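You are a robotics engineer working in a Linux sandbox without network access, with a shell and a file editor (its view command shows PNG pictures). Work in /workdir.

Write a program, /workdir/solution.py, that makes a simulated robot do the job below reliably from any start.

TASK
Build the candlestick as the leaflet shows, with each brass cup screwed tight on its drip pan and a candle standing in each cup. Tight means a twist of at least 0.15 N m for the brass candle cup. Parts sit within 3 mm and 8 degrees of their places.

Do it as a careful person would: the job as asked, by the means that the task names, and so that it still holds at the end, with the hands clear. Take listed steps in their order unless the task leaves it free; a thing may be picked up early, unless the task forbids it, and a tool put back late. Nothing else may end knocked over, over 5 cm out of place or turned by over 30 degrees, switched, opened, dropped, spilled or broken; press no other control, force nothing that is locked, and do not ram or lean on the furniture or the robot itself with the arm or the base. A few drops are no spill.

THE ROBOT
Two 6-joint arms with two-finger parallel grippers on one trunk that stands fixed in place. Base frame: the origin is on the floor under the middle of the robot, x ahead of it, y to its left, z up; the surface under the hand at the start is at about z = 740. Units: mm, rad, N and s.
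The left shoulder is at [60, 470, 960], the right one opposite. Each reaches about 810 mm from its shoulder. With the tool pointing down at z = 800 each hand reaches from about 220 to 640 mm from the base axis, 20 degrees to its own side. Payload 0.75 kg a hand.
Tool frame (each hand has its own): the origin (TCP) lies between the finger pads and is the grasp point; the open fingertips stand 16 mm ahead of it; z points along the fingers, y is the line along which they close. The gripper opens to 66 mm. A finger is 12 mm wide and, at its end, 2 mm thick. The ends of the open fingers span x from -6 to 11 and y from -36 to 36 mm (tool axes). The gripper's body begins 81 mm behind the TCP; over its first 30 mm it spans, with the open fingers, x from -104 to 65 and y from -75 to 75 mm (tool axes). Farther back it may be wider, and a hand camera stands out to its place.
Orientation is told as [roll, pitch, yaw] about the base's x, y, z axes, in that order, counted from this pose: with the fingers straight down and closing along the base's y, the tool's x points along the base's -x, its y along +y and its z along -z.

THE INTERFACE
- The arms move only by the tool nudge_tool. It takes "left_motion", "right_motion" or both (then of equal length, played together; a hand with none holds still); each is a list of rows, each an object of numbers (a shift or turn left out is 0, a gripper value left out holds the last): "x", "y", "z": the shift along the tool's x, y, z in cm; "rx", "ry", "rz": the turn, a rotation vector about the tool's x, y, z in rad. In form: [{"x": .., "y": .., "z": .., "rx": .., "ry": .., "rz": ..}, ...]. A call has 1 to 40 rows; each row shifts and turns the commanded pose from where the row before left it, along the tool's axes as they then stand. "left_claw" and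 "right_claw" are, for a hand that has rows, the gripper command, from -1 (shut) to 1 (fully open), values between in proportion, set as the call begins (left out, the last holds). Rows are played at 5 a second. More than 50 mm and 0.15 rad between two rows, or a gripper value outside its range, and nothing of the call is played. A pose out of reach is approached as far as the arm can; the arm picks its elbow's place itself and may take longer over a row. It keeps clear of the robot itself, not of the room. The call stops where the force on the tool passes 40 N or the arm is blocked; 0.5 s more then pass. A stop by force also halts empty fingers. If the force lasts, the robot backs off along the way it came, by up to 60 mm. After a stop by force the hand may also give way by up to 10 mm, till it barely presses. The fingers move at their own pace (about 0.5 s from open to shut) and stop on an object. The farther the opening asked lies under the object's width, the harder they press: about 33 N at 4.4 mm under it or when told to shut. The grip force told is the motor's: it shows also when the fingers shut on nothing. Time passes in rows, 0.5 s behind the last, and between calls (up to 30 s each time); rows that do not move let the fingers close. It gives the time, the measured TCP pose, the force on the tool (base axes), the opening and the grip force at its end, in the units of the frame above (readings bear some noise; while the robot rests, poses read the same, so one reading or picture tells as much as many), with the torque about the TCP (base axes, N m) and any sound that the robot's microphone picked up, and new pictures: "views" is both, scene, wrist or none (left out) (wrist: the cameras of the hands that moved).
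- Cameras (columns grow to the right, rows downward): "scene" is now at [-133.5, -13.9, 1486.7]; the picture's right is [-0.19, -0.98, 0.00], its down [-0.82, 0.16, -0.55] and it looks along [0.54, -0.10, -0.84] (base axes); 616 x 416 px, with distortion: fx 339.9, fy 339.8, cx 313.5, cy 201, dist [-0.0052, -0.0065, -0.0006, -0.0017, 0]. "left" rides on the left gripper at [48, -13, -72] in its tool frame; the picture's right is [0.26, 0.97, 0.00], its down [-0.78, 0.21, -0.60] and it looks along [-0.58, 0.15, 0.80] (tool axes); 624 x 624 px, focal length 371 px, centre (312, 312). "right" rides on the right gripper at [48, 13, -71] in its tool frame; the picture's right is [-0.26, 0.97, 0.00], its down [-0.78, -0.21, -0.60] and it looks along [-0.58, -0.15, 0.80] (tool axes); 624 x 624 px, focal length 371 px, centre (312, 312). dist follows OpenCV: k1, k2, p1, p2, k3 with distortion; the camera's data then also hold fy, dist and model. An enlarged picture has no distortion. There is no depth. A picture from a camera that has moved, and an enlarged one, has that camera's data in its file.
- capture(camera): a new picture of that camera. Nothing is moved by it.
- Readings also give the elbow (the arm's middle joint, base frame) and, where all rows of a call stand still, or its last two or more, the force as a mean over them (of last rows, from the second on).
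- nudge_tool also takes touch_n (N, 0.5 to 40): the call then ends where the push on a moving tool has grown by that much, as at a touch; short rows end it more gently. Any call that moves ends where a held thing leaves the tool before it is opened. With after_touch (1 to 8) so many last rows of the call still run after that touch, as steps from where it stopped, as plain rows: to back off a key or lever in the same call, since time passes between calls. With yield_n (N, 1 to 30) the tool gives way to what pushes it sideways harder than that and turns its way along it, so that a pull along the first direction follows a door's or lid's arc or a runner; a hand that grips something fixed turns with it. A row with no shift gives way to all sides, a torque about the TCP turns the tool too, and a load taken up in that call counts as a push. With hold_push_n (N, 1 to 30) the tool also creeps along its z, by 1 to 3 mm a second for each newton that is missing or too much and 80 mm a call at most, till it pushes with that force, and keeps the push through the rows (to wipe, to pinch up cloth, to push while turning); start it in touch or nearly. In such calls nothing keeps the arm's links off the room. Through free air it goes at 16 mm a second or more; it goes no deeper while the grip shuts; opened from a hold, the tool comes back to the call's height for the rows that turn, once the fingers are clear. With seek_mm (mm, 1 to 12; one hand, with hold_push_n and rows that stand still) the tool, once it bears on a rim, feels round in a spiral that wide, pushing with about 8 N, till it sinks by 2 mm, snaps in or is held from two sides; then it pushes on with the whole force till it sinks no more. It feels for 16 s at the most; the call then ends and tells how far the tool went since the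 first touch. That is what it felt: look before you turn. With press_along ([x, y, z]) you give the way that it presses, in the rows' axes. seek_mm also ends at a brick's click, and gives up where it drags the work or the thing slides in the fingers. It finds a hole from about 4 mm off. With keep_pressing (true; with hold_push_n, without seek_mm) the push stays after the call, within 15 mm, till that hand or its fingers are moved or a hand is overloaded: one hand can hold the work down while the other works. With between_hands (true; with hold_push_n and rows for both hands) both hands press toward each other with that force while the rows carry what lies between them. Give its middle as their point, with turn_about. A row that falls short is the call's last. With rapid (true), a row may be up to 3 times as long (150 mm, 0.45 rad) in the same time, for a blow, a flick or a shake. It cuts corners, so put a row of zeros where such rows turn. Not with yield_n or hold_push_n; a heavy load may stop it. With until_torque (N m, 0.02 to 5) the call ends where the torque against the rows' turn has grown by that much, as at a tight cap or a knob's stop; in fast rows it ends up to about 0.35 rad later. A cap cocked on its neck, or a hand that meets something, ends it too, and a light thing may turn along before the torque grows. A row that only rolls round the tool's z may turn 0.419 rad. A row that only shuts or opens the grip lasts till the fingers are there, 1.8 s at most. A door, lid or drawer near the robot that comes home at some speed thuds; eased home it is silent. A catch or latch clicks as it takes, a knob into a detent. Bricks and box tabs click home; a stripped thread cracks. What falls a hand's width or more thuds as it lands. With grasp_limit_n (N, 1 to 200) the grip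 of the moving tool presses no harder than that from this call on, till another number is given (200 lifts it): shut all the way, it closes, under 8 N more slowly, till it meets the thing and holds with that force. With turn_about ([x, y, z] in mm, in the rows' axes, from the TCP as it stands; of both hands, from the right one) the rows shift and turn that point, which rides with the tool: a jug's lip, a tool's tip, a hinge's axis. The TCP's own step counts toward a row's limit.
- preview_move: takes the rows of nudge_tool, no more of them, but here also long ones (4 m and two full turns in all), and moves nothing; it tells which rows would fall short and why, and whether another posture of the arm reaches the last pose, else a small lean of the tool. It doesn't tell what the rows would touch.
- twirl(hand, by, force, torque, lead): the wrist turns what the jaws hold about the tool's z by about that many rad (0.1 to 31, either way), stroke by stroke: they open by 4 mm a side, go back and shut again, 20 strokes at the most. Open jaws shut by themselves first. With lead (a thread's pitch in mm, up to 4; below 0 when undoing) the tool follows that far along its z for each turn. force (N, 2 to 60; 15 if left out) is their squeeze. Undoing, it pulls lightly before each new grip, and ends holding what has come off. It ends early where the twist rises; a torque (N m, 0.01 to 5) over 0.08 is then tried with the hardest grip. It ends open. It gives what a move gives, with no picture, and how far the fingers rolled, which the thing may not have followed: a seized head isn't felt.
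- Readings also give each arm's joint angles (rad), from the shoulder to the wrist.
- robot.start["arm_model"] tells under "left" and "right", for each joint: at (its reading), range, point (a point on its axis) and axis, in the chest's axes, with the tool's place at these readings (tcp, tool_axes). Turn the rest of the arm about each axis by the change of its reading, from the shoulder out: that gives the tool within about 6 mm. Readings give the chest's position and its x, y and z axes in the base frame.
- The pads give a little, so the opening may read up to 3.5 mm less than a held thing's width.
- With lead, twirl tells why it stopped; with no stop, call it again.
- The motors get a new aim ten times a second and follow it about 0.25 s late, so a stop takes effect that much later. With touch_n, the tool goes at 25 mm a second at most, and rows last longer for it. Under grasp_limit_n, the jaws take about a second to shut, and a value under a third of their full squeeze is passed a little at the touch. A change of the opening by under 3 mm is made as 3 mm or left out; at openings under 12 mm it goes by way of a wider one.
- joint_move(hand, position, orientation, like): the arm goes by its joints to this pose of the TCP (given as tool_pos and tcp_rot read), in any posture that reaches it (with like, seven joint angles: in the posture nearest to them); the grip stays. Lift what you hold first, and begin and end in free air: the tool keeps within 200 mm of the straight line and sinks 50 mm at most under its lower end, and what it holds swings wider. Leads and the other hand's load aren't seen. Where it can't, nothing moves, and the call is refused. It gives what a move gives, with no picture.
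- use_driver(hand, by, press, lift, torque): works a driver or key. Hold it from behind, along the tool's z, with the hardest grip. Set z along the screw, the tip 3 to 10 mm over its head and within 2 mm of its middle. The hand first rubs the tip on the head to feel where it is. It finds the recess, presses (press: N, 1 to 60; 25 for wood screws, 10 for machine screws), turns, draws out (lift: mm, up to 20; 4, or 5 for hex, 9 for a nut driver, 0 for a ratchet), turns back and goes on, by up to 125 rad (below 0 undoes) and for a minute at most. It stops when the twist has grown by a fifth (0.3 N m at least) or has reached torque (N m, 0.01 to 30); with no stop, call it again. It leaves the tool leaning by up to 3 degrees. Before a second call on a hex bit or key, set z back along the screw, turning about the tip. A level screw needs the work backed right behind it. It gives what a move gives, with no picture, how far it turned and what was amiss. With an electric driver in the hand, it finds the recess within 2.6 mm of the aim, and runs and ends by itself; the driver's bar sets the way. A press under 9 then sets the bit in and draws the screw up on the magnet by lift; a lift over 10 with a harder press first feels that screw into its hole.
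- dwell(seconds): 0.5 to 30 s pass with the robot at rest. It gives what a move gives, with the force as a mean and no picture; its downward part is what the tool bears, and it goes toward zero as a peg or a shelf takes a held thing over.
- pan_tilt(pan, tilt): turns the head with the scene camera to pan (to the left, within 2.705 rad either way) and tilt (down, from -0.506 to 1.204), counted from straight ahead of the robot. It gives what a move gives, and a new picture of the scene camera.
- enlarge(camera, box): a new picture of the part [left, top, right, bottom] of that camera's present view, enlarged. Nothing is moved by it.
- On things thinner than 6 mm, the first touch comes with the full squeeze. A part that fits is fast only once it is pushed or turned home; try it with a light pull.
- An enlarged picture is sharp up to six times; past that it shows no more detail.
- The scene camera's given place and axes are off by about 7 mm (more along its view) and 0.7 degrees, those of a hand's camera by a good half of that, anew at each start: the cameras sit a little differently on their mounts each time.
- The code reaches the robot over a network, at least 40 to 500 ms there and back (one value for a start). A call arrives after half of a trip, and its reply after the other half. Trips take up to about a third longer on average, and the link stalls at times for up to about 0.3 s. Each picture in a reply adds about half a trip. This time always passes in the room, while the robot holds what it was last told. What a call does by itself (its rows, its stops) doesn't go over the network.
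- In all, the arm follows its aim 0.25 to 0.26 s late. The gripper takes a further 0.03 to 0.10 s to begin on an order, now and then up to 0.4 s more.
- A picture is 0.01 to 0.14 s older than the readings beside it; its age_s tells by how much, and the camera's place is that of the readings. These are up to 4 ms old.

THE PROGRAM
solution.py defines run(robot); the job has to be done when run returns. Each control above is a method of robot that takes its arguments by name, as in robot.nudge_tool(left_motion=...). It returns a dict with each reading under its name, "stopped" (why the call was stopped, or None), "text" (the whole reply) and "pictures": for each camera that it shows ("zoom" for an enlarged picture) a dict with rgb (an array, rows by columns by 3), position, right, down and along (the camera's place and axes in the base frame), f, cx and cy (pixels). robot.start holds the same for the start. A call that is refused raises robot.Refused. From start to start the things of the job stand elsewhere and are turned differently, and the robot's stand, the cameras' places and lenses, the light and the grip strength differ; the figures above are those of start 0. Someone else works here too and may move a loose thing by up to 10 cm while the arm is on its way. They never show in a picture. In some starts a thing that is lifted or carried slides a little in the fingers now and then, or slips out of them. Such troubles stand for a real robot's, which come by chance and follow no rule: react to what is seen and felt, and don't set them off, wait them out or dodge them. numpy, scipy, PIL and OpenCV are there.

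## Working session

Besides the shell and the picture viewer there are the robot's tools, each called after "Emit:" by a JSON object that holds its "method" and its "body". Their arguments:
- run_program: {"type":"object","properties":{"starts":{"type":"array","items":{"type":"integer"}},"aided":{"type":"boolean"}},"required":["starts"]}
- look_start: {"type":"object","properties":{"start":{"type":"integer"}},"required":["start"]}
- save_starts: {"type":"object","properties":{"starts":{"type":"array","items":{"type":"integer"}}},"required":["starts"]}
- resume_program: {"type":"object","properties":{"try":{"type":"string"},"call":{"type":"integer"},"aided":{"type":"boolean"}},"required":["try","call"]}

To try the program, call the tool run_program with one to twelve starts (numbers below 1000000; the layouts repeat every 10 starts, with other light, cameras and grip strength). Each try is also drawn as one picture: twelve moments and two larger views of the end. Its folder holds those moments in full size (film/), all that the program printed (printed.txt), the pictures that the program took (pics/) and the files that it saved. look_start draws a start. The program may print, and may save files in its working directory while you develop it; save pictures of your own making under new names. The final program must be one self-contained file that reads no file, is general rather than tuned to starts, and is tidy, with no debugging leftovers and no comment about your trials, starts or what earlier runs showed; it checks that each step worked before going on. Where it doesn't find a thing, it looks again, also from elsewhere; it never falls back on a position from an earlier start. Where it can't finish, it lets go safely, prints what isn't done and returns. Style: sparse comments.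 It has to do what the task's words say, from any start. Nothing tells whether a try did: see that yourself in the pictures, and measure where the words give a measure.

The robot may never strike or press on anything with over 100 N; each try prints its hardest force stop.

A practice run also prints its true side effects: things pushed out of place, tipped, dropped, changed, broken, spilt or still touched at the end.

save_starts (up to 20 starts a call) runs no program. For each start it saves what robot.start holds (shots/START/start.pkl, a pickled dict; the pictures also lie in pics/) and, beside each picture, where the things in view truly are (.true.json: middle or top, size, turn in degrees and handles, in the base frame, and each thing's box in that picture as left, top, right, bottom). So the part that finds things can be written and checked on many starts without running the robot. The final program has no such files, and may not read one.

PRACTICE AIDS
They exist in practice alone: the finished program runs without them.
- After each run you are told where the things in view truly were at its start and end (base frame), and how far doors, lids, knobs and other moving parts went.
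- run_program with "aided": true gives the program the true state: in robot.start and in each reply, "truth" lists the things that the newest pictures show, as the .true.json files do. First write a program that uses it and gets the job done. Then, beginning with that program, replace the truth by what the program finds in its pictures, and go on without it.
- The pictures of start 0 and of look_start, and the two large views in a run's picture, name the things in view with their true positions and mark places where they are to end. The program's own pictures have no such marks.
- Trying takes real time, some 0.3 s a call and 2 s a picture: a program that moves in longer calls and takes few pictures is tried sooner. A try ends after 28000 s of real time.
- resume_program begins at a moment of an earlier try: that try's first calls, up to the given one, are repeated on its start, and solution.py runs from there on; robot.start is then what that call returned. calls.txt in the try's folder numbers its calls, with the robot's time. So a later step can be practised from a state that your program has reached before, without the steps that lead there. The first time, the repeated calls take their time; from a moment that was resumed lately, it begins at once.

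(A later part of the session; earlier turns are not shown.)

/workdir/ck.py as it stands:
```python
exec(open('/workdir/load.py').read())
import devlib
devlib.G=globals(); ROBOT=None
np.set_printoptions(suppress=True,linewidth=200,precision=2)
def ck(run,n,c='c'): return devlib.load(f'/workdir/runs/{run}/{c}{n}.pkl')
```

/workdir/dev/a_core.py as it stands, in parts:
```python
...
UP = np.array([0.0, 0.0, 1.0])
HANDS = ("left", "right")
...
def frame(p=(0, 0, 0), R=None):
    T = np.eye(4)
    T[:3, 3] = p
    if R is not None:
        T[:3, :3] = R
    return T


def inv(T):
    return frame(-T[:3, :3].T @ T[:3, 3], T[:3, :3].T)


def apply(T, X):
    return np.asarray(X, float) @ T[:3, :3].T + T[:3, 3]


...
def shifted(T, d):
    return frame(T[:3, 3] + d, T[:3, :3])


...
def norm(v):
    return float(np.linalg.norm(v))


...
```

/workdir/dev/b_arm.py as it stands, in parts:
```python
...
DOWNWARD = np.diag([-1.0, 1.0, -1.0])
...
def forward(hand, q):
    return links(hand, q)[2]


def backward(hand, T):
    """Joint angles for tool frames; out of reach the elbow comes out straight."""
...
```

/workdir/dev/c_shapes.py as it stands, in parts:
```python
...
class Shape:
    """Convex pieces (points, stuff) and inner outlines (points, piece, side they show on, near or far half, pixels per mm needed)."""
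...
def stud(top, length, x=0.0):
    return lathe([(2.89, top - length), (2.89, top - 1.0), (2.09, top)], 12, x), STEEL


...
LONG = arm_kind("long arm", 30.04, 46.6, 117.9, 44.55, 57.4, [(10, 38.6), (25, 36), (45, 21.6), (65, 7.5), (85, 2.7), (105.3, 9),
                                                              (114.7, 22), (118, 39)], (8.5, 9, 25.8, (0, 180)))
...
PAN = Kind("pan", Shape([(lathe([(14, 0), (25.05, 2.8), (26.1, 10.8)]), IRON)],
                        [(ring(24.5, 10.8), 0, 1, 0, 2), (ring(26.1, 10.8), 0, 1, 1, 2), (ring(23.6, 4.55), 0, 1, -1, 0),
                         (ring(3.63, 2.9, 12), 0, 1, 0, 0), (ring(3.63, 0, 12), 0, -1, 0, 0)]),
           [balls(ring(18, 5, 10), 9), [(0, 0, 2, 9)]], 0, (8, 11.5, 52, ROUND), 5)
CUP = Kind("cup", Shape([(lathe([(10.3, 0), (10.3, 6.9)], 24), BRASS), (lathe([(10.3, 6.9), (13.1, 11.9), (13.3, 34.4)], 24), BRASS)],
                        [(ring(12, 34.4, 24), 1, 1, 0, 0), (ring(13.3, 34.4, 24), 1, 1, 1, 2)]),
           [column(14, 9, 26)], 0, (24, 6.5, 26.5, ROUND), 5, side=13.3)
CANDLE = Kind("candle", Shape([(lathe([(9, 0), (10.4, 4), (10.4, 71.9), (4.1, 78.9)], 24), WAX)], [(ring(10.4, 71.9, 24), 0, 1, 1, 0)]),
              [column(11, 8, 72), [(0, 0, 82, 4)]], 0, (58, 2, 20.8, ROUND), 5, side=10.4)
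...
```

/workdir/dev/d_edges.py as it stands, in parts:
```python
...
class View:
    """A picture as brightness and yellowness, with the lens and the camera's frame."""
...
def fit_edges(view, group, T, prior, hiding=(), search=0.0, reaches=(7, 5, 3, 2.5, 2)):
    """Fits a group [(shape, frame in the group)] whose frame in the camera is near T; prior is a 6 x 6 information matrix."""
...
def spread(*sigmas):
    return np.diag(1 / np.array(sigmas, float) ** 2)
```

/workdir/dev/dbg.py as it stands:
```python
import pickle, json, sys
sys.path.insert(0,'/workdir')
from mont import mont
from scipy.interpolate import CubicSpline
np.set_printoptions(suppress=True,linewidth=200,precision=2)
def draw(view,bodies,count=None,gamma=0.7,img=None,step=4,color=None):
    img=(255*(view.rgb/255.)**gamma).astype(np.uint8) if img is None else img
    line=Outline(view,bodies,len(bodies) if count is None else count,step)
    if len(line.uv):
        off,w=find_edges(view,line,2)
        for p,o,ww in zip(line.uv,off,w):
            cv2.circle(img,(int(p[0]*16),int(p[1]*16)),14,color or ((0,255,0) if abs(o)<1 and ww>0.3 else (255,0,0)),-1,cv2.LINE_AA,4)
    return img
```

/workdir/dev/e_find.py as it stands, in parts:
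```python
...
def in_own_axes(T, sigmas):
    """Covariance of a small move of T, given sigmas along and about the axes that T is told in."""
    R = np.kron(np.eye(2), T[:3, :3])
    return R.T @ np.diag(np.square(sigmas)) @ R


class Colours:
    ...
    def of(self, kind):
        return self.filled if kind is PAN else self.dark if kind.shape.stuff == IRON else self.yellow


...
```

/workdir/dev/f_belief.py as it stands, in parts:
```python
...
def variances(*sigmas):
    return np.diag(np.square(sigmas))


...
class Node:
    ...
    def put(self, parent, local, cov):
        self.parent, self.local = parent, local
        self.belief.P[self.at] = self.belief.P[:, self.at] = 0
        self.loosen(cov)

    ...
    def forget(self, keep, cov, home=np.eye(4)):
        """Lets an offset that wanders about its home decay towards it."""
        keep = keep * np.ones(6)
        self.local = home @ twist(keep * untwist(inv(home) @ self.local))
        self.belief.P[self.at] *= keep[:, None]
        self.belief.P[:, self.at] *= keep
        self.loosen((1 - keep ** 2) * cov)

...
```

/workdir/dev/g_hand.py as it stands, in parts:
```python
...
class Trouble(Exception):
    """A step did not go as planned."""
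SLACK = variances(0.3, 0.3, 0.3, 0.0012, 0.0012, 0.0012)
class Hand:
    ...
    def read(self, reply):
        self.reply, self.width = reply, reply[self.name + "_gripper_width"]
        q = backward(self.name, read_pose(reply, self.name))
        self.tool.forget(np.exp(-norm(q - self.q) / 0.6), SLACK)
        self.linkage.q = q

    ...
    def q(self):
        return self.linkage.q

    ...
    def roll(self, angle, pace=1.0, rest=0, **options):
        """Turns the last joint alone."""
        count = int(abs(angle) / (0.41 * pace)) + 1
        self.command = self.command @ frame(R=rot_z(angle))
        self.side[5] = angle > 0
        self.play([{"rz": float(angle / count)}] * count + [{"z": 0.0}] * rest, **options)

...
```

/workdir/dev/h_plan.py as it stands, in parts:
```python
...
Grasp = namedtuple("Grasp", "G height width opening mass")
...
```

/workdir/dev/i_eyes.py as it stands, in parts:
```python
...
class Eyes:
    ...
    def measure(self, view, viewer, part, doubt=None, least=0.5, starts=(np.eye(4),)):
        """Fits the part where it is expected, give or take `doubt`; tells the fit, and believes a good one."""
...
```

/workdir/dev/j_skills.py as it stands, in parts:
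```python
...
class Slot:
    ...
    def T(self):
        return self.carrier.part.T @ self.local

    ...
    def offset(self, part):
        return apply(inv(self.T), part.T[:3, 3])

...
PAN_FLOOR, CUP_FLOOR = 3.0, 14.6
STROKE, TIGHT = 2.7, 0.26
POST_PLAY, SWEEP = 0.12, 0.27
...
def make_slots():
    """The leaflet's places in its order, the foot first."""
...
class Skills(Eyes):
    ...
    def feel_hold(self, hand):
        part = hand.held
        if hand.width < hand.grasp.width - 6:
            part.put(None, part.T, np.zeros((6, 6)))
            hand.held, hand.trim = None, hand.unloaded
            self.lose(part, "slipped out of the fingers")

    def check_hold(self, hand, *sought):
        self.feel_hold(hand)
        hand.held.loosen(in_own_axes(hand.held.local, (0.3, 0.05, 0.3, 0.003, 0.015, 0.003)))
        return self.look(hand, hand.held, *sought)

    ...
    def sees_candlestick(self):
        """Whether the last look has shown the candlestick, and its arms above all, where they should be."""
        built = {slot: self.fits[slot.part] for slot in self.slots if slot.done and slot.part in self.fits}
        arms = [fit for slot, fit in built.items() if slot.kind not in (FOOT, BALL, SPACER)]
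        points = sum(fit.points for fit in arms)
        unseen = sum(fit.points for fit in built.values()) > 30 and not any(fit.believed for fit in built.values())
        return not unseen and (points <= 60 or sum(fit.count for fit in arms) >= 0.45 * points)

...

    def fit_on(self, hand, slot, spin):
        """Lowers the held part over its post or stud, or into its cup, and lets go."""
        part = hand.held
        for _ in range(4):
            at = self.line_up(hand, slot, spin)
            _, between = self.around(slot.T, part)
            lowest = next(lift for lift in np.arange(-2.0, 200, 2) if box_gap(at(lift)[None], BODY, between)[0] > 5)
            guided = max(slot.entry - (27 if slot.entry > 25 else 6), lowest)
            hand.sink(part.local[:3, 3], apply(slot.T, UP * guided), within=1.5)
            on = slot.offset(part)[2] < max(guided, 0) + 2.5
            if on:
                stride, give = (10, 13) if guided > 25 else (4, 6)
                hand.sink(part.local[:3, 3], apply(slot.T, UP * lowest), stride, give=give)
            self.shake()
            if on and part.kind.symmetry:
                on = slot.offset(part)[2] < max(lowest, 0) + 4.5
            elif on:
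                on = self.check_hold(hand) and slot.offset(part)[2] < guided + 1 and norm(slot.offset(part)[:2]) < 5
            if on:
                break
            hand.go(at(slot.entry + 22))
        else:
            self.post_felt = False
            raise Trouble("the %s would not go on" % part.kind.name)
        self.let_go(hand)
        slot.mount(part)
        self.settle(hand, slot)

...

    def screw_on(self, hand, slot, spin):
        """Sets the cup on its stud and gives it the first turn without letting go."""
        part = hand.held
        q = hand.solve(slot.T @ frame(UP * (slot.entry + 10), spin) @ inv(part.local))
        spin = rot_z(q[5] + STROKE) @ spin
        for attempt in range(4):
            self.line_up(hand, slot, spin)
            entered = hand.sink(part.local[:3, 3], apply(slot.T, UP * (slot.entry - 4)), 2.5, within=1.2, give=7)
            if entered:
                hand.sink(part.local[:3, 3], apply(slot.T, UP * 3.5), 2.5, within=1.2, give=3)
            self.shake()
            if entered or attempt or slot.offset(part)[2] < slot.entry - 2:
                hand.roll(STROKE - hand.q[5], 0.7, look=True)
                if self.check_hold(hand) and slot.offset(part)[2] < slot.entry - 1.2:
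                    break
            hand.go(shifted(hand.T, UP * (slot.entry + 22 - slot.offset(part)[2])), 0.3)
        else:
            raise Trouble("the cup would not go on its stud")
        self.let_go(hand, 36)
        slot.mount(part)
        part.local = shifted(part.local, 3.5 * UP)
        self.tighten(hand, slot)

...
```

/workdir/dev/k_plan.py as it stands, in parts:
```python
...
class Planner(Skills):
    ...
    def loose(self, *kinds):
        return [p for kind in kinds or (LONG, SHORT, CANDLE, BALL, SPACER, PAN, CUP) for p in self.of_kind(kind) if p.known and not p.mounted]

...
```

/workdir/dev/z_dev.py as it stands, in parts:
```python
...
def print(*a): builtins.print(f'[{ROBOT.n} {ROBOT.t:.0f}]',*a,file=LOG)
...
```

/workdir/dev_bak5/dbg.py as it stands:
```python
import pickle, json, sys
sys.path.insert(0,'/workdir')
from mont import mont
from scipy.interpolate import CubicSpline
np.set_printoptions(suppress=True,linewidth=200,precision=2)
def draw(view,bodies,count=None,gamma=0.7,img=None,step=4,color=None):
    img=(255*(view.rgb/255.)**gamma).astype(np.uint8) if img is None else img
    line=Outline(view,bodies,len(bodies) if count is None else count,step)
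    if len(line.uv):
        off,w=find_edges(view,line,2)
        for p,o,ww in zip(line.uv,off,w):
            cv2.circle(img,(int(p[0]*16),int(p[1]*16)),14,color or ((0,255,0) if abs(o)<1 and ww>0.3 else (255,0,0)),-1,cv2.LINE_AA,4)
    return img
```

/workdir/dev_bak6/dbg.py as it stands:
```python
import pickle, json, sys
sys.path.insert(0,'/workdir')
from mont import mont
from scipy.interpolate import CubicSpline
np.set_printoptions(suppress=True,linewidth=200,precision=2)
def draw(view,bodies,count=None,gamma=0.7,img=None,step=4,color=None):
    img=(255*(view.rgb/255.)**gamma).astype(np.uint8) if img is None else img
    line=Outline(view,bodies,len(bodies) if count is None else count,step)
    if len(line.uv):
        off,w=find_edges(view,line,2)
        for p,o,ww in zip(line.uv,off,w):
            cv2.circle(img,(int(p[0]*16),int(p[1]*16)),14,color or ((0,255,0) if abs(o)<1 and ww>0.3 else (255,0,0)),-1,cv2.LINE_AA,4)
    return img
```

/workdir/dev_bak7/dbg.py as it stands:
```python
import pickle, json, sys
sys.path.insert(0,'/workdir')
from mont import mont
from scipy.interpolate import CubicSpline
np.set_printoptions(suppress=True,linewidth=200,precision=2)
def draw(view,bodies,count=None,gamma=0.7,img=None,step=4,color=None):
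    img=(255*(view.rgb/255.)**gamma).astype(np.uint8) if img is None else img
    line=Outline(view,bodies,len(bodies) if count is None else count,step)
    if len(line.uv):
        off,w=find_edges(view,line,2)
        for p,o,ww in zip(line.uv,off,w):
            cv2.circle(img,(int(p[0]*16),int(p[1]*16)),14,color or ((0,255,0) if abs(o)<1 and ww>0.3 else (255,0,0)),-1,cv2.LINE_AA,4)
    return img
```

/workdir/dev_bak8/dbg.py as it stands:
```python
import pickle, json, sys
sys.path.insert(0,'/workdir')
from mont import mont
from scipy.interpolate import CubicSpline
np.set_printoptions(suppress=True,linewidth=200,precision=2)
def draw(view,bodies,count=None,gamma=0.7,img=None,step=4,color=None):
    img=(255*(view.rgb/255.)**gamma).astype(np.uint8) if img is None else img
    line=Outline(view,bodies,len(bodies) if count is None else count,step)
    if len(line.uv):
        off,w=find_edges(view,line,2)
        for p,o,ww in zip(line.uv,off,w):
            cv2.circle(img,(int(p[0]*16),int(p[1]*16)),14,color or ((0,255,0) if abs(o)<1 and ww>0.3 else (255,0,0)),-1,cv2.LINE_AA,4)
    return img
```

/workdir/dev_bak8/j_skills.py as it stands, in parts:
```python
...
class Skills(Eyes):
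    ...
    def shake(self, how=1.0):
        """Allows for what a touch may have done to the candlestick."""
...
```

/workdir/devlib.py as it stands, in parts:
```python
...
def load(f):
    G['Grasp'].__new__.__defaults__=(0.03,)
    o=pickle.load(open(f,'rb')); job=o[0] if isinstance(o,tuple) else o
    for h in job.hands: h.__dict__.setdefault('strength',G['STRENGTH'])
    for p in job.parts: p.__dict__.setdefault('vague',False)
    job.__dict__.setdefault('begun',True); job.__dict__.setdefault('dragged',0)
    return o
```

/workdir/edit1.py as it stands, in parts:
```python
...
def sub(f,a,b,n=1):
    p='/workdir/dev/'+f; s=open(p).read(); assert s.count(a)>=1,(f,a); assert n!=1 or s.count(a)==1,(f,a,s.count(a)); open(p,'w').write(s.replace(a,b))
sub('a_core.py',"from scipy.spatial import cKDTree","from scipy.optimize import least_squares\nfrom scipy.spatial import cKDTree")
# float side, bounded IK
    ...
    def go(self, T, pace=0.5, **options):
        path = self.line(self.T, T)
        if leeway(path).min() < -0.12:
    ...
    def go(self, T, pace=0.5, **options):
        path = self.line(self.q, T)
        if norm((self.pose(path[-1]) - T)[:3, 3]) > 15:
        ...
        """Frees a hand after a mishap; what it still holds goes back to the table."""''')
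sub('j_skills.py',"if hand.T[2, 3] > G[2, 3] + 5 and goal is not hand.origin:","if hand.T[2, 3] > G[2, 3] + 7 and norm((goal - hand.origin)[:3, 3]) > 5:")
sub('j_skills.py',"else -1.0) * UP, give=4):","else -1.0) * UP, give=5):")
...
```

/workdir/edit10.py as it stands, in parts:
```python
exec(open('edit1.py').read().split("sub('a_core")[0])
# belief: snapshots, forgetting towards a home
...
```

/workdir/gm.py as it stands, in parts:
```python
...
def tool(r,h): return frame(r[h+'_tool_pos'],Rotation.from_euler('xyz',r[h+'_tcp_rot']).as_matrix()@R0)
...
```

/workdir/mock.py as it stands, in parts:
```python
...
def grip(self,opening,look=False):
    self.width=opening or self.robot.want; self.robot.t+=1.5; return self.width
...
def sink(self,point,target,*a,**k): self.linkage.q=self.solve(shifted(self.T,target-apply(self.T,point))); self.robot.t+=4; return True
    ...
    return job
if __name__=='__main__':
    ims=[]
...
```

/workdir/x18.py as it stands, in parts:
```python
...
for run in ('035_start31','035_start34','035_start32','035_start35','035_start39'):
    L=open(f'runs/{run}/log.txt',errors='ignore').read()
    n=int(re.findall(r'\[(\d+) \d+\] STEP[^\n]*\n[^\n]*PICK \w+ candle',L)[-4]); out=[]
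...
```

View /workdir/m.png

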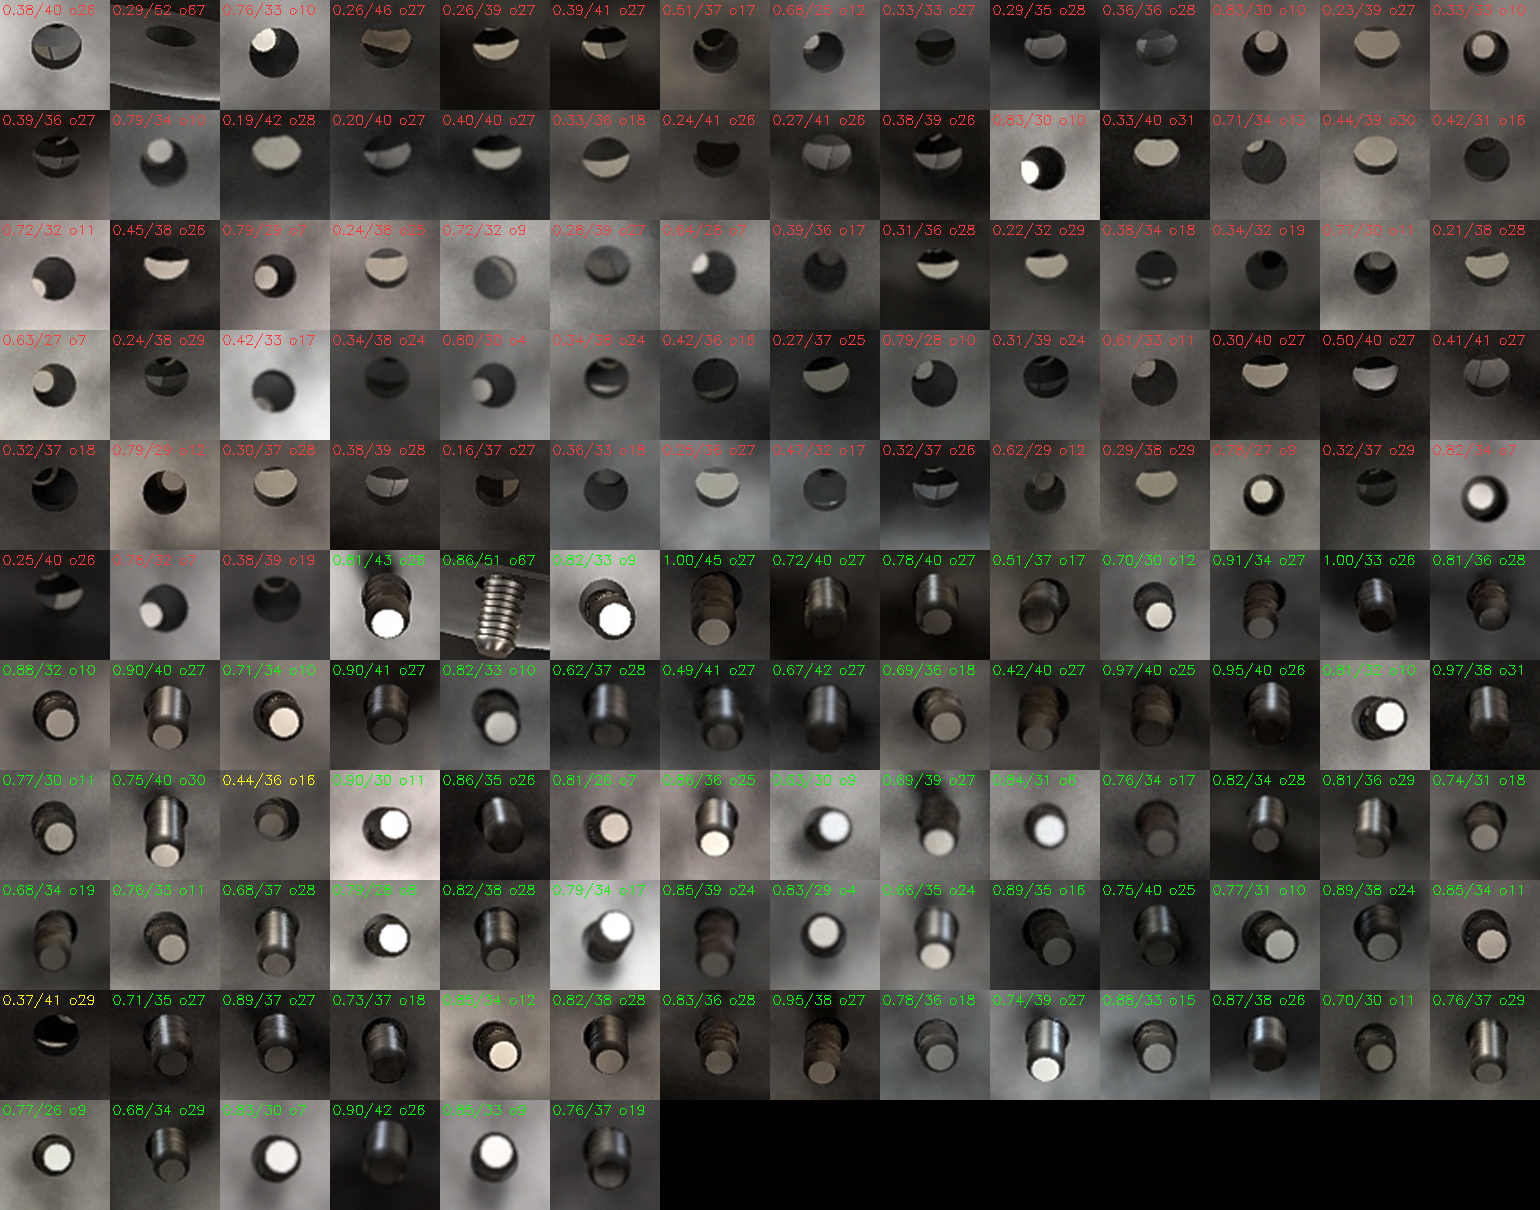

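```bash
cd /workdir; cat > edit11.py <<'E'
exec(open('edit1.py').read().split("sub('a_core")[0])
sub('j_skills.py','''    def fit_on(self, hand, slot, spin):
        """Lowers the held part over its post or stud, or into its cup, and lets go."""
        part = hand.held
        for _ in range(4):
''','''    def signs_of_miss(self, hand, sunk):
        """A pressed arm gives way, so depth alone does not tell that its stud is through the held pan."""
        fit = fit_edges(self.view, [(STUD_END, np.eye(4))], self.fits[hand.held].T, spread(0.5, 0.5, 1, 0.02, 0.02, 0.003), reaches=(4, 3, 2))
        return sum([fit.share < 0.55, not sunk, hand.reply[hand.name + "_ft_force"][2] > 11])

    def fit_on(self, hand, slot, spin):
        """Lowers the held part over its post or stud, or into its cup, and lets go."""
        part = hand.held
        for attempt in range(4):
''')
sub('j_skills.py','''            if on:
                stride, give = (10, 13) if guided > 25 else (4, 6)
                hand.sink(part.local[:3, 3], apply(slot.T, UP * lowest), stride, give=give)
            self.shake()
''','''            stride, give = (10, 13) if guided > 25 else (4, 6)
            sunk = on and hand.sink(part.local[:3, 3], apply(slot.T, UP * lowest), stride, give=give)
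            self.shake()
''')
sub('j_skills.py','''            if on:
                break
            hand.go(at(slot.entry + 22))
        else:
''','''            if on and part.kind is PAN and slot.local[0, 3]:
                on = self.signs_of_miss(hand, sunk) <= attempt // 2
            if on:
                break
            hand.go(at(slot.entry + 22))
            self.shake(3)
        else:
''')
sub('j_skills.py','''STROKE, TIGHT =''','''STUD_END = Shape([stud(LONG.stud, LONG.stud - PAN_FLOOR)])
STROKE, TIGHT =''')
sub('j_skills.py','''    def screw_on(self, hand, slot, spin):''','''    def over_pan(self, hand, slot):
        """Where the held cup is in the frame of the pan under it, as the picture shows them; None if it does not."""
        sags = [frame(-sag * UP) for sag in (-3, 0, 3, 6, 9)]
        fit = self.measure(self.view, hand.camera, slot.marks[0].part, variances(1.5, 1.5, 2, 0.01, 0.01, 0), np.inf, sags)
        return apply(inv(hand.camera.T @ fit.T), hand.held.T[:3, 3]) - UP * PAN_FLOOR if fit.share > 0.55 else None

    def screw_on(self, hand, slot, spin):''')
sub('j_skills.py','''            entered = hand.sink(part.local[:3, 3], apply(slot.T, UP * (slot.entry - 4)), 2.5, within=1.2, give=7)
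            if entered:
                hand.sink(part.local[:3, 3], apply(slot.T, UP * 3.5), 2.5, within=1.2, give=3)
            self.shake()
            if entered or attempt or slot.offset(part)[2] < slot.entry - 2:
                hand.roll(STROKE - hand.q[5], 0.7, look=True)
                if self.check_hold(hand) and slot.offset(part)[2] < slot.entry - 1.2:
                    break
            hand.go(shifted(hand.T, UP * (slot.entry + 22 - slot.offset(part)[2])), 0.3)
        else:
            raise Trouble("the cup would not go on its stud")
''','''            if hand.sink(part.local[:3, 3], apply(slot.T, UP * (slot.entry - 4)), 2.5, within=1.2, give=7):
                hand.sink(part.local[:3, 3], apply(slot.T, UP * 3.5), 2.5, within=1.2, give=3)
            self.shake()
            held, seen = self.check_hold(hand), self.over_pan(hand, slot)
            at = slot.offset(part) if seen is None else seen
            if held and (attempt > 1 or seen is not None) and at[2] < slot.entry - 2.5 and norm(at[:2]) < 4:
                break
            hand.go(shifted(hand.T, UP * (slot.entry + 22 - slot.offset(part)[2])), 0.3)
            self.shake(3)
        else:
            raise Trouble("the cup would not go on its stud")
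        hand.roll(STROKE - hand.q[5], 0.7)
        self.feel_hold(hand)
''')
E
python3 edit11.py; cat load.py; cat > rp.py <<'E'
# replays the looks of recorded line-ups through the present code
exec(open('ck.py').read())
import pickle,os,json,re,sys
M=pickle.load(open('pm.pkl','rb'))
def getpic(p):
    pic=json.load(open(p+'.json')); pic['rgb']=cv2.imread(p+'.png')[...,::-1]; return pic
def mounts(run):
    S=np.loadtxt(f'runs/{run}/steps.txt'); out={}
    caps={int(l.split()[0]) for l in open(f'runs/{run}/calls.txt') if 'capture' in l}
    for s in S:
        n=int(s[0])+1; name=HANDS[int(s[1])]
        if n in caps and n in M[run] and name in M[run][n][0] and name not in out:
            out[name]=inv(forward(name,s[21:27]))@View.of(getpic(M[run][n][0])).T
    return out
def fix(job):
    new=make_slots()
    for s,t in zip(job.slots,new): s.marks=[job.slots[new.index(m)] if m else None for m in t.marks]
def cases(run,word):
    L=open(f'runs/{run}/log.txt',errors='ignore').read().split('\n'); num=lambda l:int(l[1:].split()[0])
    for i,l in enumerate(L):
        if word in l:
            a=i
            while 'PICK' not in L[a]: a-=1
            j=i+1
            while j<len(L) and 'STEP' not in L[j] and ' grip ' not in L[j]: j+=1
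            X=np.array([float(v) for v in re.findall(r'[-\d.]+',l.split(word)[1])][-3:])
            yield num(L[a]),L[a].split('PICK ')[1].split()[0],X,[(num(x),x) for x in L[i:j] if ' look ' in x],[x for x in L[i:j] if 'offset' in x]
def at_pic(job,hand,run,n,mt):
    pic=getpic(M[run][n][0]); q=backward(hand.name,View.of(pic).T@inv(mt[hand.name]))
    hand.tool.forget(np.exp(-norm(q-hand.q)/0.6),SLACK); hand.linkage.q=q
    hand.reply=dict(hand.reply,pictures={hand.name:pic})
if __name__=='__main__':
  for run in sys.argv[1:]:
    mt=mounts(run)
    for c,name,X,looks,offs in cases(run,'SCREW'):
        if name not in mt or not looks or any(n not in M[run] for n,_ in looks): continue
        cs=max(int(f[1:-4]) for f in os.listdir(f'runs/{run}') if f[0]=='c' and f.endswith('.pkl') and int(f[1:-4])<=c)
        job=ck(run,cs); fix(job); hand=job.hands[HANDS.index(name)]
        slot=min((s for s in job.slots if s.kind is CUP),key=lambda s:norm(s.T[:3,3]-X))
        if slot.part or not job.loose(CUP): continue
        part=job.loose(CUP)[0]; G=frame(UP*24)@frame(R=DOWNWARD)@frame((0,0,-6.5))@frame(hand.flange.local[:3,3]*(1,1,0))
        part.put(hand.tool,inv(G),in_own_axes(inv(G),(1.0,0.3,1.0,0.012,0.035,0.03))); hand.held=part; hand.width=26.2; hand.grasp=Grasp(G,24,26.5,43,0.03)
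        s=''
        for k,(n,line) in enumerate(looks):
            at_pic(job,hand,run,n,mt); last=k==len(looks)-1
            if last: job.shake()
            job.check_hold(hand,*([] if last else [m.part for m in slot.marks])); f=job.fits.get(slot.marks[0].part)
            s+=' %d:%.2f%s'%(n,f.share,'' if f.believed else '!') if f else ' -'
            if k==len(looks)-2: s+=' off %s was %s'%(slot.offset(part).round(1),[o for o in offs if o.startswith('[%d '%n)][-1].split('offset')[1])
        o=job.over_pan(hand,slot)
        print(run[2]+run[-2:],'%.0f'%X[2],s,'OVER',None if o is None else o.round(1),flush=True)
E
nproc; (ls -d runs/037_start* | cut -c6- | xargs -P 4 -n 3 python3 rp.py) 2>&1 | sort | cut -c1-170
```

```text
import glob
for f in sorted(glob.glob('/workdir/dev/[a-z]_*.py')):
    if 'c_old' not in f and 'z_' not in f: exec(compile(open(f).read(),f,'exec'))
exec(open('/workdir/dev/dbg.py').read())
2
743 868  582:0.97 584:0.97 off [-0.6  0.1 21.6] was  [-0.5 -0.  21.9] 592:0.86 OVER [-0.6 -0.2  3.2]
750 819  492:0.91 494:0.94 off [-0.1  0.3 23.4] was  [ 0.   0.2 23.2] 511:0.76 OVER [-0.9  0.5  2.6]
750 819  550:0.84 552:0.91 off [ 0.9  0.6 23.4] was  [ 0.8  0.6 23.4] 568:0.85 OVER [-0.  -0.2  2.8]
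750 866  610:0.77 612:0.85 off [ 0.8 -0.9 23.3] was  [ 1.1 -1.  23.6] 624:0.81 OVER [0.  0.5 2.7]
750 868  667:0.91 669:0.89 off [-0.2  0.2 22.2] was  [ 0.5  0.2 22.3] 687:0.80 OVER [-0.6  0.4  2.8]
751 820  540:0.94 542:0.89 off [-0.9  1.1 22.3] was  [-0.7  0.9 22.2] 553:0.84 OVER [-0.3 -0.8  2.6]
751 821  652:0.65 654:0.68 off [ 0.6 -1.  20.9] was  [ 0.2 -0.9 20.5] 663:0.89 OVER [-1.3  0.8  2.7]
751 867  596:0.91 598:0.79 off [ 0.5  0.5 21.7] was  [ 0.1  0.6 21.6] 608:0.87 OVER [0.9 0.1 2.7]
751 870  704:0.98 706:0.90 off [ 0.   0.7 24.9] was  [-0.2  0.7 24.9] 716:0.89 OVER [-1.2 -0.   2.9]
751 887  919:0.99 921:0.96 off [-0.9  0.2 20.8] was  [-1.1  0.3 20.9] 932:0.90 OVER [-0.1 -0.4  2.6]
752 819  573:0.94 575:0.88 off [ 0.  -1.1 26.1] was  [ 0.  -0.8 25.5] 592:0.85 OVER [ 0.8 -0.3  2.7]
752 819  633:0.78 635:0.93 off [-1.2 -0.1 22.1] was  [-1.  -0.2 22.5] 648:0.83 OVER [-0.1  0.3  2.8]
752 867  682:0.41! 684:0.91 off [-0.5 -0.2 22.6] was  [-0.2  0.3 23.2] 698:0.83 OVER [ 0.8 -0.2  2.8]
752 870  744:0.97 746:0.92 off [-0.3 -0.7 22. ] was  [-0.4 -0.5 22.3] 759:0.88 OVER [-0.7  0.   2.8]
752 887  842:0.92 844:0.96 off [-0.4  0.1 19.8] was  [-0.8 -0.  20.3] 854:0.94 OVER [ 0.4 -0.3  3.2]
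753 819  534:0.52 536:0.97 off [-0.7 -1.  21.6] was  [-0.6 -0.9 21.5] 546:0.80 OVER [-0.5 -0.1  2.8]
753 821  687:0.94 689:0.90 off [ 0.5 -1.1 20.4] was  [ 0.2 -0.8 21. ] 697:0.87 OVER [-1.2 -0.4  2.6]
753 868  591:0.99 593:0.94 off [-1.   0.3 18.9] was  [-0.9  0.1 19.4] 602:1.00 OVER [-0.4 -0.8  2.9]
753 868  638:0.85 640:0.93 off [ 0.1 -0.5 21.4] was  [-0.2 -0.1 21.1] 656:0.83 OVER [ 0.4 -0.3  3.1]
753 888  793:0.91 795:0.90 off [ 0.4 -0.  24.4] was  [ 0.5  0.4 24.8] 809:0.86 OVER [ 0.9 -0.4  2.9]
754 819  550:0.91 552:0.99 off [-2.3 -0.6 24.8] was  [-1.4 -0.3 23.4] 566:0.94 OVER [-0.8 -0.5  2.5]
754 821  600:0.76 602:0.80 off [-1.1 -0.5 22.5] was  [-0.9 -0.5 22.7] 614:0.78 OVER [-0.3  0.5  3. ]
754 867  654:0.56 656:0.83 off [-0.6  1.  21.8] was  [-0.1  1.  22.2] 664:0.84 OVER [-0.3  1.4  2. ]
754 869  703:0.56 705:0.81 off [-0.3  1.6 20.6] was  [-0.4  1.2 20.4] 718:0.77 OVER [1.3 0.3 3.5]
754 888  784:0.99 786:0.95 off [ 1.6 -0.1 25.1] was  [ 0.5  0.1 26.3] 801:0.91 OVER [-0.1  0.4  3.5]
756 818  565:0.63 567:0.68 off [-0.9 -1.3 21.6] was  [-0.3 -1.5 21.4] 581:0.80 OVER [-0.5  0.1  2.7]
756 819  510:0.89 512:0.91 off [ 1.5  0.3 20.6] was  [ 1.2  0.3 21.2] 525:0.89 OVER [ 0.4 -0.4  2.4]
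756 867  612:0.96 614:0.90 off [-0.1  0.2 23.8] was  [-0.3  0.2 23.9] 628:0.85 OVER [ 0.8 -0.4  2.7]
756 869  670:0.87 672:0.93 off [ 0.6 -1.8 21. ] was  [ 0.5 -1.9 20.9] 679:0.85 OVER [-1.   0.5  3. ]
757 820  550:0.99 552:0.96 off [ 0.   0.9 21.4] was  [ 0.2  0.6 22. ] 564:0.87 OVER [-0.2 -0.2  2.8]
757 820  600:0.70 602:0.92 off [-1.5  0.1 21.1] was  [-0.8 -0.2 22. ] 613:0.91 OVER [0.1 0.1 2.9]
757 866  645:0.91 647:0.83 off [-0.4 -1.4 22. ] was  [-0.6 -0.2 25.2] 659:0.83 OVER [-0.1 -0.8  2.3]
757 869  699:0.92 701:0.90 off [ 0.3  0.5 27.4] was  [-0.2  0.5 27.8] 710:0.83 OVER [0.3 0.7 3.1]
757 887  825:0.91 827:0.96 off [ 0.2  0.3 24.9] was  [ 0.5  0.3 25.5] 843:0.90 OVER [-0.6 -0.4  2.7]
758 819  620:0.67 622:0.75 off [ 1.1 -1.  21.8] was  [ 1.4 -0.4 23. ] 637:0.81 OVER [ 0.3 -0.5  3. ]
758 820  564:0.90 566:0.89 off [-1.8 -0.8 23.2] was  [-0.8  0.3 22. ] 581:0.85 OVER [0.7 0.3 3. ]
758 867  671:0.66 673:0.93 off [-0.6 -0.7 22.7] was  [-0.8 -0.8 22. ] 685:0.84 OVER [ 0.5 -0.5  2.5]
758 869  720:0.93 722:0.86 off [ 0.2  0.1 21.2] was  [ 0.1  0.1 21.3] 735:0.90 OVER [ 1.  -0.6  2.7]
758 887  823:0.87 825:0.96 off [-1.7 -0.8 22.2] was  [-1.4 -0.4 22.2] 842:0.89 OVER [ 0.9 -0.4  3.1]
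```

```bash
cd /workdir; python3 - <<'E'
import pickle
M=pickle.load(open('pm.pkl','rb'))
print([n for n in (681,683,685,704) if n in M['037_start43']],[n for n in (570,572,574,582) if n in M['037_start59']])
E
sed -i 's/if n in caps and n in M\[run\] and name in M\[run\]\[n\]\[0\] and name not in out:/if n in caps and n in M[run] and name in M[run][n][0] and name not in out:/' rp.py
python3 - <<'E'
exec(open('rp.py').read().split("if __name__")[0])
for r in ('037_start43','037_start59'): print(r,list(mounts(r)))
E
```

```text
[681, 683, 685, 704] [570, 572, 574, 582]
037_start43 ['left']
037_start59 ['left']
```

```bash
cd /workdir; python3 - <<'E'
exec(open('rp.py').read().split("if __name__")[0])
for r in ('037_start50','037_start51','037_start52'): print(r,mounts(r)['right'][:3,2:].T.ravel())
E
sed -i "s/^    return out/    if 'right' not in out and run!='037_start50': out['right']=mounts('037_start50')['right']\n    return out/" rp.py; python3 rp.py 037_start43 037_start59 | cut -c1-170
```

```text
037_start50 [ -0.58  -0.15   0.8   48.88  13.24 -72.56]
037_start51 [ -0.58  -0.15   0.8   47.87  12.74 -72.41]
037_start52 [ -0.58  -0.15   0.8   49.1   13.17 -72.93]
743 820  530:0.81 532:0.90 off [-2.  -3.5 16.5] was  [-1.5 -2.9 16.4] 542:0.89 OVER [-0.3 -0.8  2.6]
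743 868  582:0.97 584:0.97 off [-0.6  0.1 21.6] was  [-0.5 -0.  21.9] 592:0.86 OVER [-0.6 -0.2  3.2]
743 869  628:0.84 630:0.89 off [-2.1 -1.6 21.2] was  [-1.6 -0.7 21.9] 642:0.86 OVER [-0.8 -0.1  2.5]
743 821  681:0.96 683:0.88 685:0.85 off [ 0.6  1.3 25.6] was  [ 0.3  0.9 24.6] 704:0.50! OVER [ 3.9  5.3 10.9]
759 820  515:0.88 517:0.97 off [-1.  -0.1 22.5] was  [-0.9 -0.1 22.8] 530:0.87 OVER [-0.2  1.   3. ]
759 868  570:0.79 572:0.82 574:0.79 off [  0.7 -10.7  22.5] was  [ 0.2  1.7 21.8] 582:0.89 OVER [  1.  -12.5   1.2]Traceback (most recent call last):
  File "/workdir/rp.py", line 50, in <module>
    if k==len(looks)-2: s+=' off %s was %s'%(slot.offset(part).round(1),[o for o in offs if o.startswith('[%d '%n)][-1].split('offset')[1])
                                                                        ~~~~~~~~~~~~~~~~~~~~~~~~~~~~~~~~~~~~~~~~~~~^^^^
IndexError: list index out of range
```

```bash
cd /workdir; cat > rp2.py <<'E'
exec(open('rp.py').read().split("if __name__")[0])
for run in sys.argv[1:]:
    mt=mounts(run)
    for word,kind in (('FIT pan',PAN),('FIT candle',CANDLE)):
      for c,name,X,looks,offs in cases(run,word):
        if name not in mt or len(looks)<3 or any(n not in M[run] for n,_ in looks): continue
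        cs=max(int(f[1:-4]) for f in os.listdir(f'runs/{run}') if f[0]=='c' and f.endswith('.pkl') and int(f[1:-4])<=c)
        job=ck(run,cs); fix(job); hand=job.hands[HANDS.index(name)]
        slot=min((s for s in job.slots if s.kind is kind),key=lambda s:norm(s.T[:3,3]-X))
        if slot.part or not job.loose(kind): continue
        part=job.loose(kind)[0]; s=''; flag=False
        for k,(n,line) in enumerate(looks):
            at_pic(job,hand,run,n,mt); last=k==len(looks)-1
            if k==0:
                R=hand.T[:3,:3]; G=frame(UP*kind.grip[0]-kind.grip[1]*R[:,2],R)
                part.put(hand.tool,inv(G),in_own_axes(inv(G),(1.5,0.3,1.5,0.02,0.04,0.03))); hand.held=part; hand.width=kind.grip[2]-1.5; hand.grasp=Grasp(G,24,kind.grip[2],43,0.03)
            if last: job.shake()
            job.check_hold(hand,*([] if last else [m.part for m in slot.marks])); f=job.fits.get(slot.marks[0].part)
            s+=' %d:%.2f/%d%s%s'%(n,f.share,f.points,'' if f.believed else '!','' if job.sees_candlestick() else 'X') if f else ' -'
            was=[o for o in offs if o.startswith('[%d '%n)]
            if k==len(looks)-2 and was:
                w=np.array([float(v) for v in re.findall(r'[-\d.]+',was[-1].split('offset')[1])]); d=slot.offset(part)-w
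                s+=' diff %s'%d.round(1); flag|=norm(d[:2])>0.9
        if kind is PAN and slot.local[0,3]:
            hand.reply[name+'_ft_force']=[0,0,0]; m=job.signs_of_miss(hand,True); s+=' miss %d z %.1f'%(m,slot.offset(part)[2]); flag|=m>0
        print('FLAG' if flag or 'X' in s else 'ok',run[2]+run[-2:],kind.name,'%.0f'%X[2],s,flush=True)
E
(ls -d runs/037_start* | cut -c6- | xargs -P 2 -n 1 python3 rp2.py) > a.txt 2>&1; grep -c ^ok a.txt; grep -v ^ok a.txt | cut -c1-170
```

```text
75
FLAG 733 pan 816  426:0.67/55 428:1.00/17! diff [-0.  -0.1  0.1] 442:0.85/20! miss 1 z 6.3
FLAG 750 pan 865  433:0.57/28! 435:0.00/0! diff [0.5 1.  3.2] 449:0.62/16! miss 0 z 2.0
FLAG 750 candle 833  842:0.64/156 844:0.82/90 diff [ 0.8 -0.9  3.7] 866:0.57/37!
FLAG 751 candle 902  1119:0.89/150 1121:0.98/56 diff [ 0.7 -0.6  0.4] 1142:0.80/15!
FLAG 752 candle 834  913:0.94/154 915:0.00/0! diff [ 0.2  1.7 -0.9] 939:1.00/16!
FLAG 752 candle 834  954:0.96/135 956:0.00/0! diff [-1.2 -0.2  0.2] 976:1.00/15!
FLAG 754 pan 816  445:0.66/47 447:1.00/40 diff [-1.4 -0.1 -0.1] - miss 0 z -2.1
FLAG 755 pan 816  394:0.91/54 396:0.00/0! diff [-0.9  0.3 -1.9] 407:0.65/20! miss 0 z -3.7
FLAG 755 pan 817  417:0.91/68 419:0.00/0! diff [ 0.4  0.2 -0.1] 433:0.12/16! miss 1 z 0.3
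FLAG 755 pan 817  455:0.86/70 457:0.00/0! diff [ 0.1 -0.1 -0.4] 467:0.47/17! miss 1 z -1.6
FLAG 754 candle 903  997:0.72/153 999:0.73/15! diff [-1.2 -0.3  1. ] 1016:0.82/22
FLAG 756 pan 816  370:0.85/59 372:0.00/0! diff [-0.2 -1.1 -2. ] 384:0.71/14! miss 0 z -3.3
FLAG 756 pan 864  441:0.60/53 443:0.74/19! diff [ 1.  -0.1  3.2] 454:0.94/31 miss 0 z 0.9
FLAG 756 candle 834  846:0.68/153 848:1.00/22 diff [3.5 0.  5.4] 864:1.00/22
FLAG 756 candle 882  916:0.73/139 918:0.00/0! diff [-1.8  0.4  1.1] 936:1.00/17!
FLAG 757 candle 834  926:1.00/136 928:1.00/49 diff [-1.4  0.8 -0. ] 944:1.00/21
FLAG 757 candle 882  1055:0.96/112 1057:1.00/17! diff [0.2 1.4 1.2] 1073:1.00/30
FLAG 758 candle 882  989:0.94/157 991:0.00/0! diff [-2.8 -0.6  0.6] 1007:0.92/13!
```

```bash
cd /workdir; sed -i "s#glob.glob('/workdir/dev/\[a-z\]_\*.py')#glob.glob('/workdir/'+__import__('os').environ.get('DEV','dev')+'/[a-z]_*.py')#" load.py; sed -e 's/fix(job); hand/hand/; s/\[m.part for m in slot.marks\]/[slot.carrier.part]/; s/slot.marks\[0\].part/slot.carrier.part/; s/if kind is PAN and slot.local\[0,3\]/if 0/' rp2.py > rp3.py; (echo 037_start50 037_start56 037_start58 037_start52| DEV=dev_bak8 xargs -P 2 -n 1 python3 rp3.py) > b.txt 2>&1; grep -E "433:|842:|441:|846:|916:|989:|913:|370:" b.txt | cut -c1-150; grep -c FLAG b.txt; grep -aE "^\[(846|848|433|435) " runs/037_start56/log.txt runs/037_start50/log.txt | grep look | cut -c1-260
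```

```text
ok 750 pan 817  348:0.00/0! 351:0.00/0! diff [-0.  0.  0.] 370:0.65/20!
FLAG 756 pan 816  370:0.85/59 372:0.00/0! diff [-0.2 -1.1 -2. ] 384:0.85/13!
ok 756 pan 864  441:0.78/54 443:1.00/18 diff [ 0.5 -0.1  0.1] 454:0.87/31
ok 750 pan 865  433:0.78/27 435:0.00/0! diff [0.  0.1 0.1] 449:0.65/17!
FLAG 756 candle 834  846:0.67/149 848:1.00/22 diff [ 2.3 -0.7  1.9] 864:1.00/22
FLAG 750 candle 833  842:1.00/141 844:0.88/89 diff [-0.5 -1.4 -0.3] 866:0.66/32X
FLAG 756 candle 882  916:0.73/139 918:0.00/0! diff [-1.8  0.4  1.1] 936:1.00/17!
ok 752 pan 816  431:0.96/48 433:0.00/0! diff [0.  0.  0.4] 447:0.67/12!
FLAG 752 candle 834  913:0.94/154 915:0.00/0! diff [ 0.2  1.7 -0.9] 939:1.00/16!
FLAG 758 candle 882  989:0.94/157 991:0.00/0! diff [-2.8 -0.6  0.6] 1007:0.92/13!
9
runs/037_start56/log.txt:[433 909]   look l pan0.88/196 d[ 0.3  0.3 -0.4] r[-0.2  1.   0.1] e[-6.4  0.1  2.1]t2 sho0.58! lon1.00 foo0.67! spa0.93 pan0.00! can1.00 bal0.00!
runs/037_start56/log.txt:[435 915]   look l pan0.81/217 d[-0.3  0.2  0. ] r[ 0. -0. -0.] e[-7.  -0.5  0.4] can1.00 cup0.91 cup0.00! lon0.88 foo1.00! bal0.00!
runs/037_start56/log.txt:[846 1915]   look r can0.97/31 d[-0.7 -0.7 -0.1] r[-0.2  0.2 -0.4] e[-7.6  1.  -1. ]t1 cup1.00/133 d[-2.5  2.2  1.3] r[ 4.4 -1.7 -0.1] sho1.00! lon0.00! foo1.00 pan0.00! cup0.94 pan0.99 pan0.47!
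runs/037_start56/log.txt:[848 1919]   look r can1.00/32 d[-0.   0.1 -0. ] r[ 0.1  0.  -0.3] e[-7.1  0.3 -1. ]t4 cup1.00/21 d[ 0.  -0.   0.1] r[-0.2  0.2  0. ] sho0.00! lon0.00! foo0.94! pan0.71 pan0.94! spa0.00! bal0.00!
runs/037_start50/log.txt:[433 778]   look l pan0.81/182 d[0.1 0.1 0.6] r[0.  0.2 0.2] e[ 6.7 -1.6  1.2]t1 sho0.73/19 d[-1.4 -0.4  0.7] r[-2.7  1.7  0.1] e[ 7.  -1.4  0.2]y-0t2 lon0.00! foo0.87
runs/037_start50/log.txt:[435 780]   look l pan0.77/173 d[0.1 0.  0.2] r[-0.  -0.2  0.2] e[ 7.4 -1.4  1.2]t3 sho0.00!/0 d[-0.2  0.2  0. ] r[0.  0.  0.1] e[ 7.1 -1.4  0.1]y-0t2 lon0.83 foo0.98 bal0.00! pan0.58!
```

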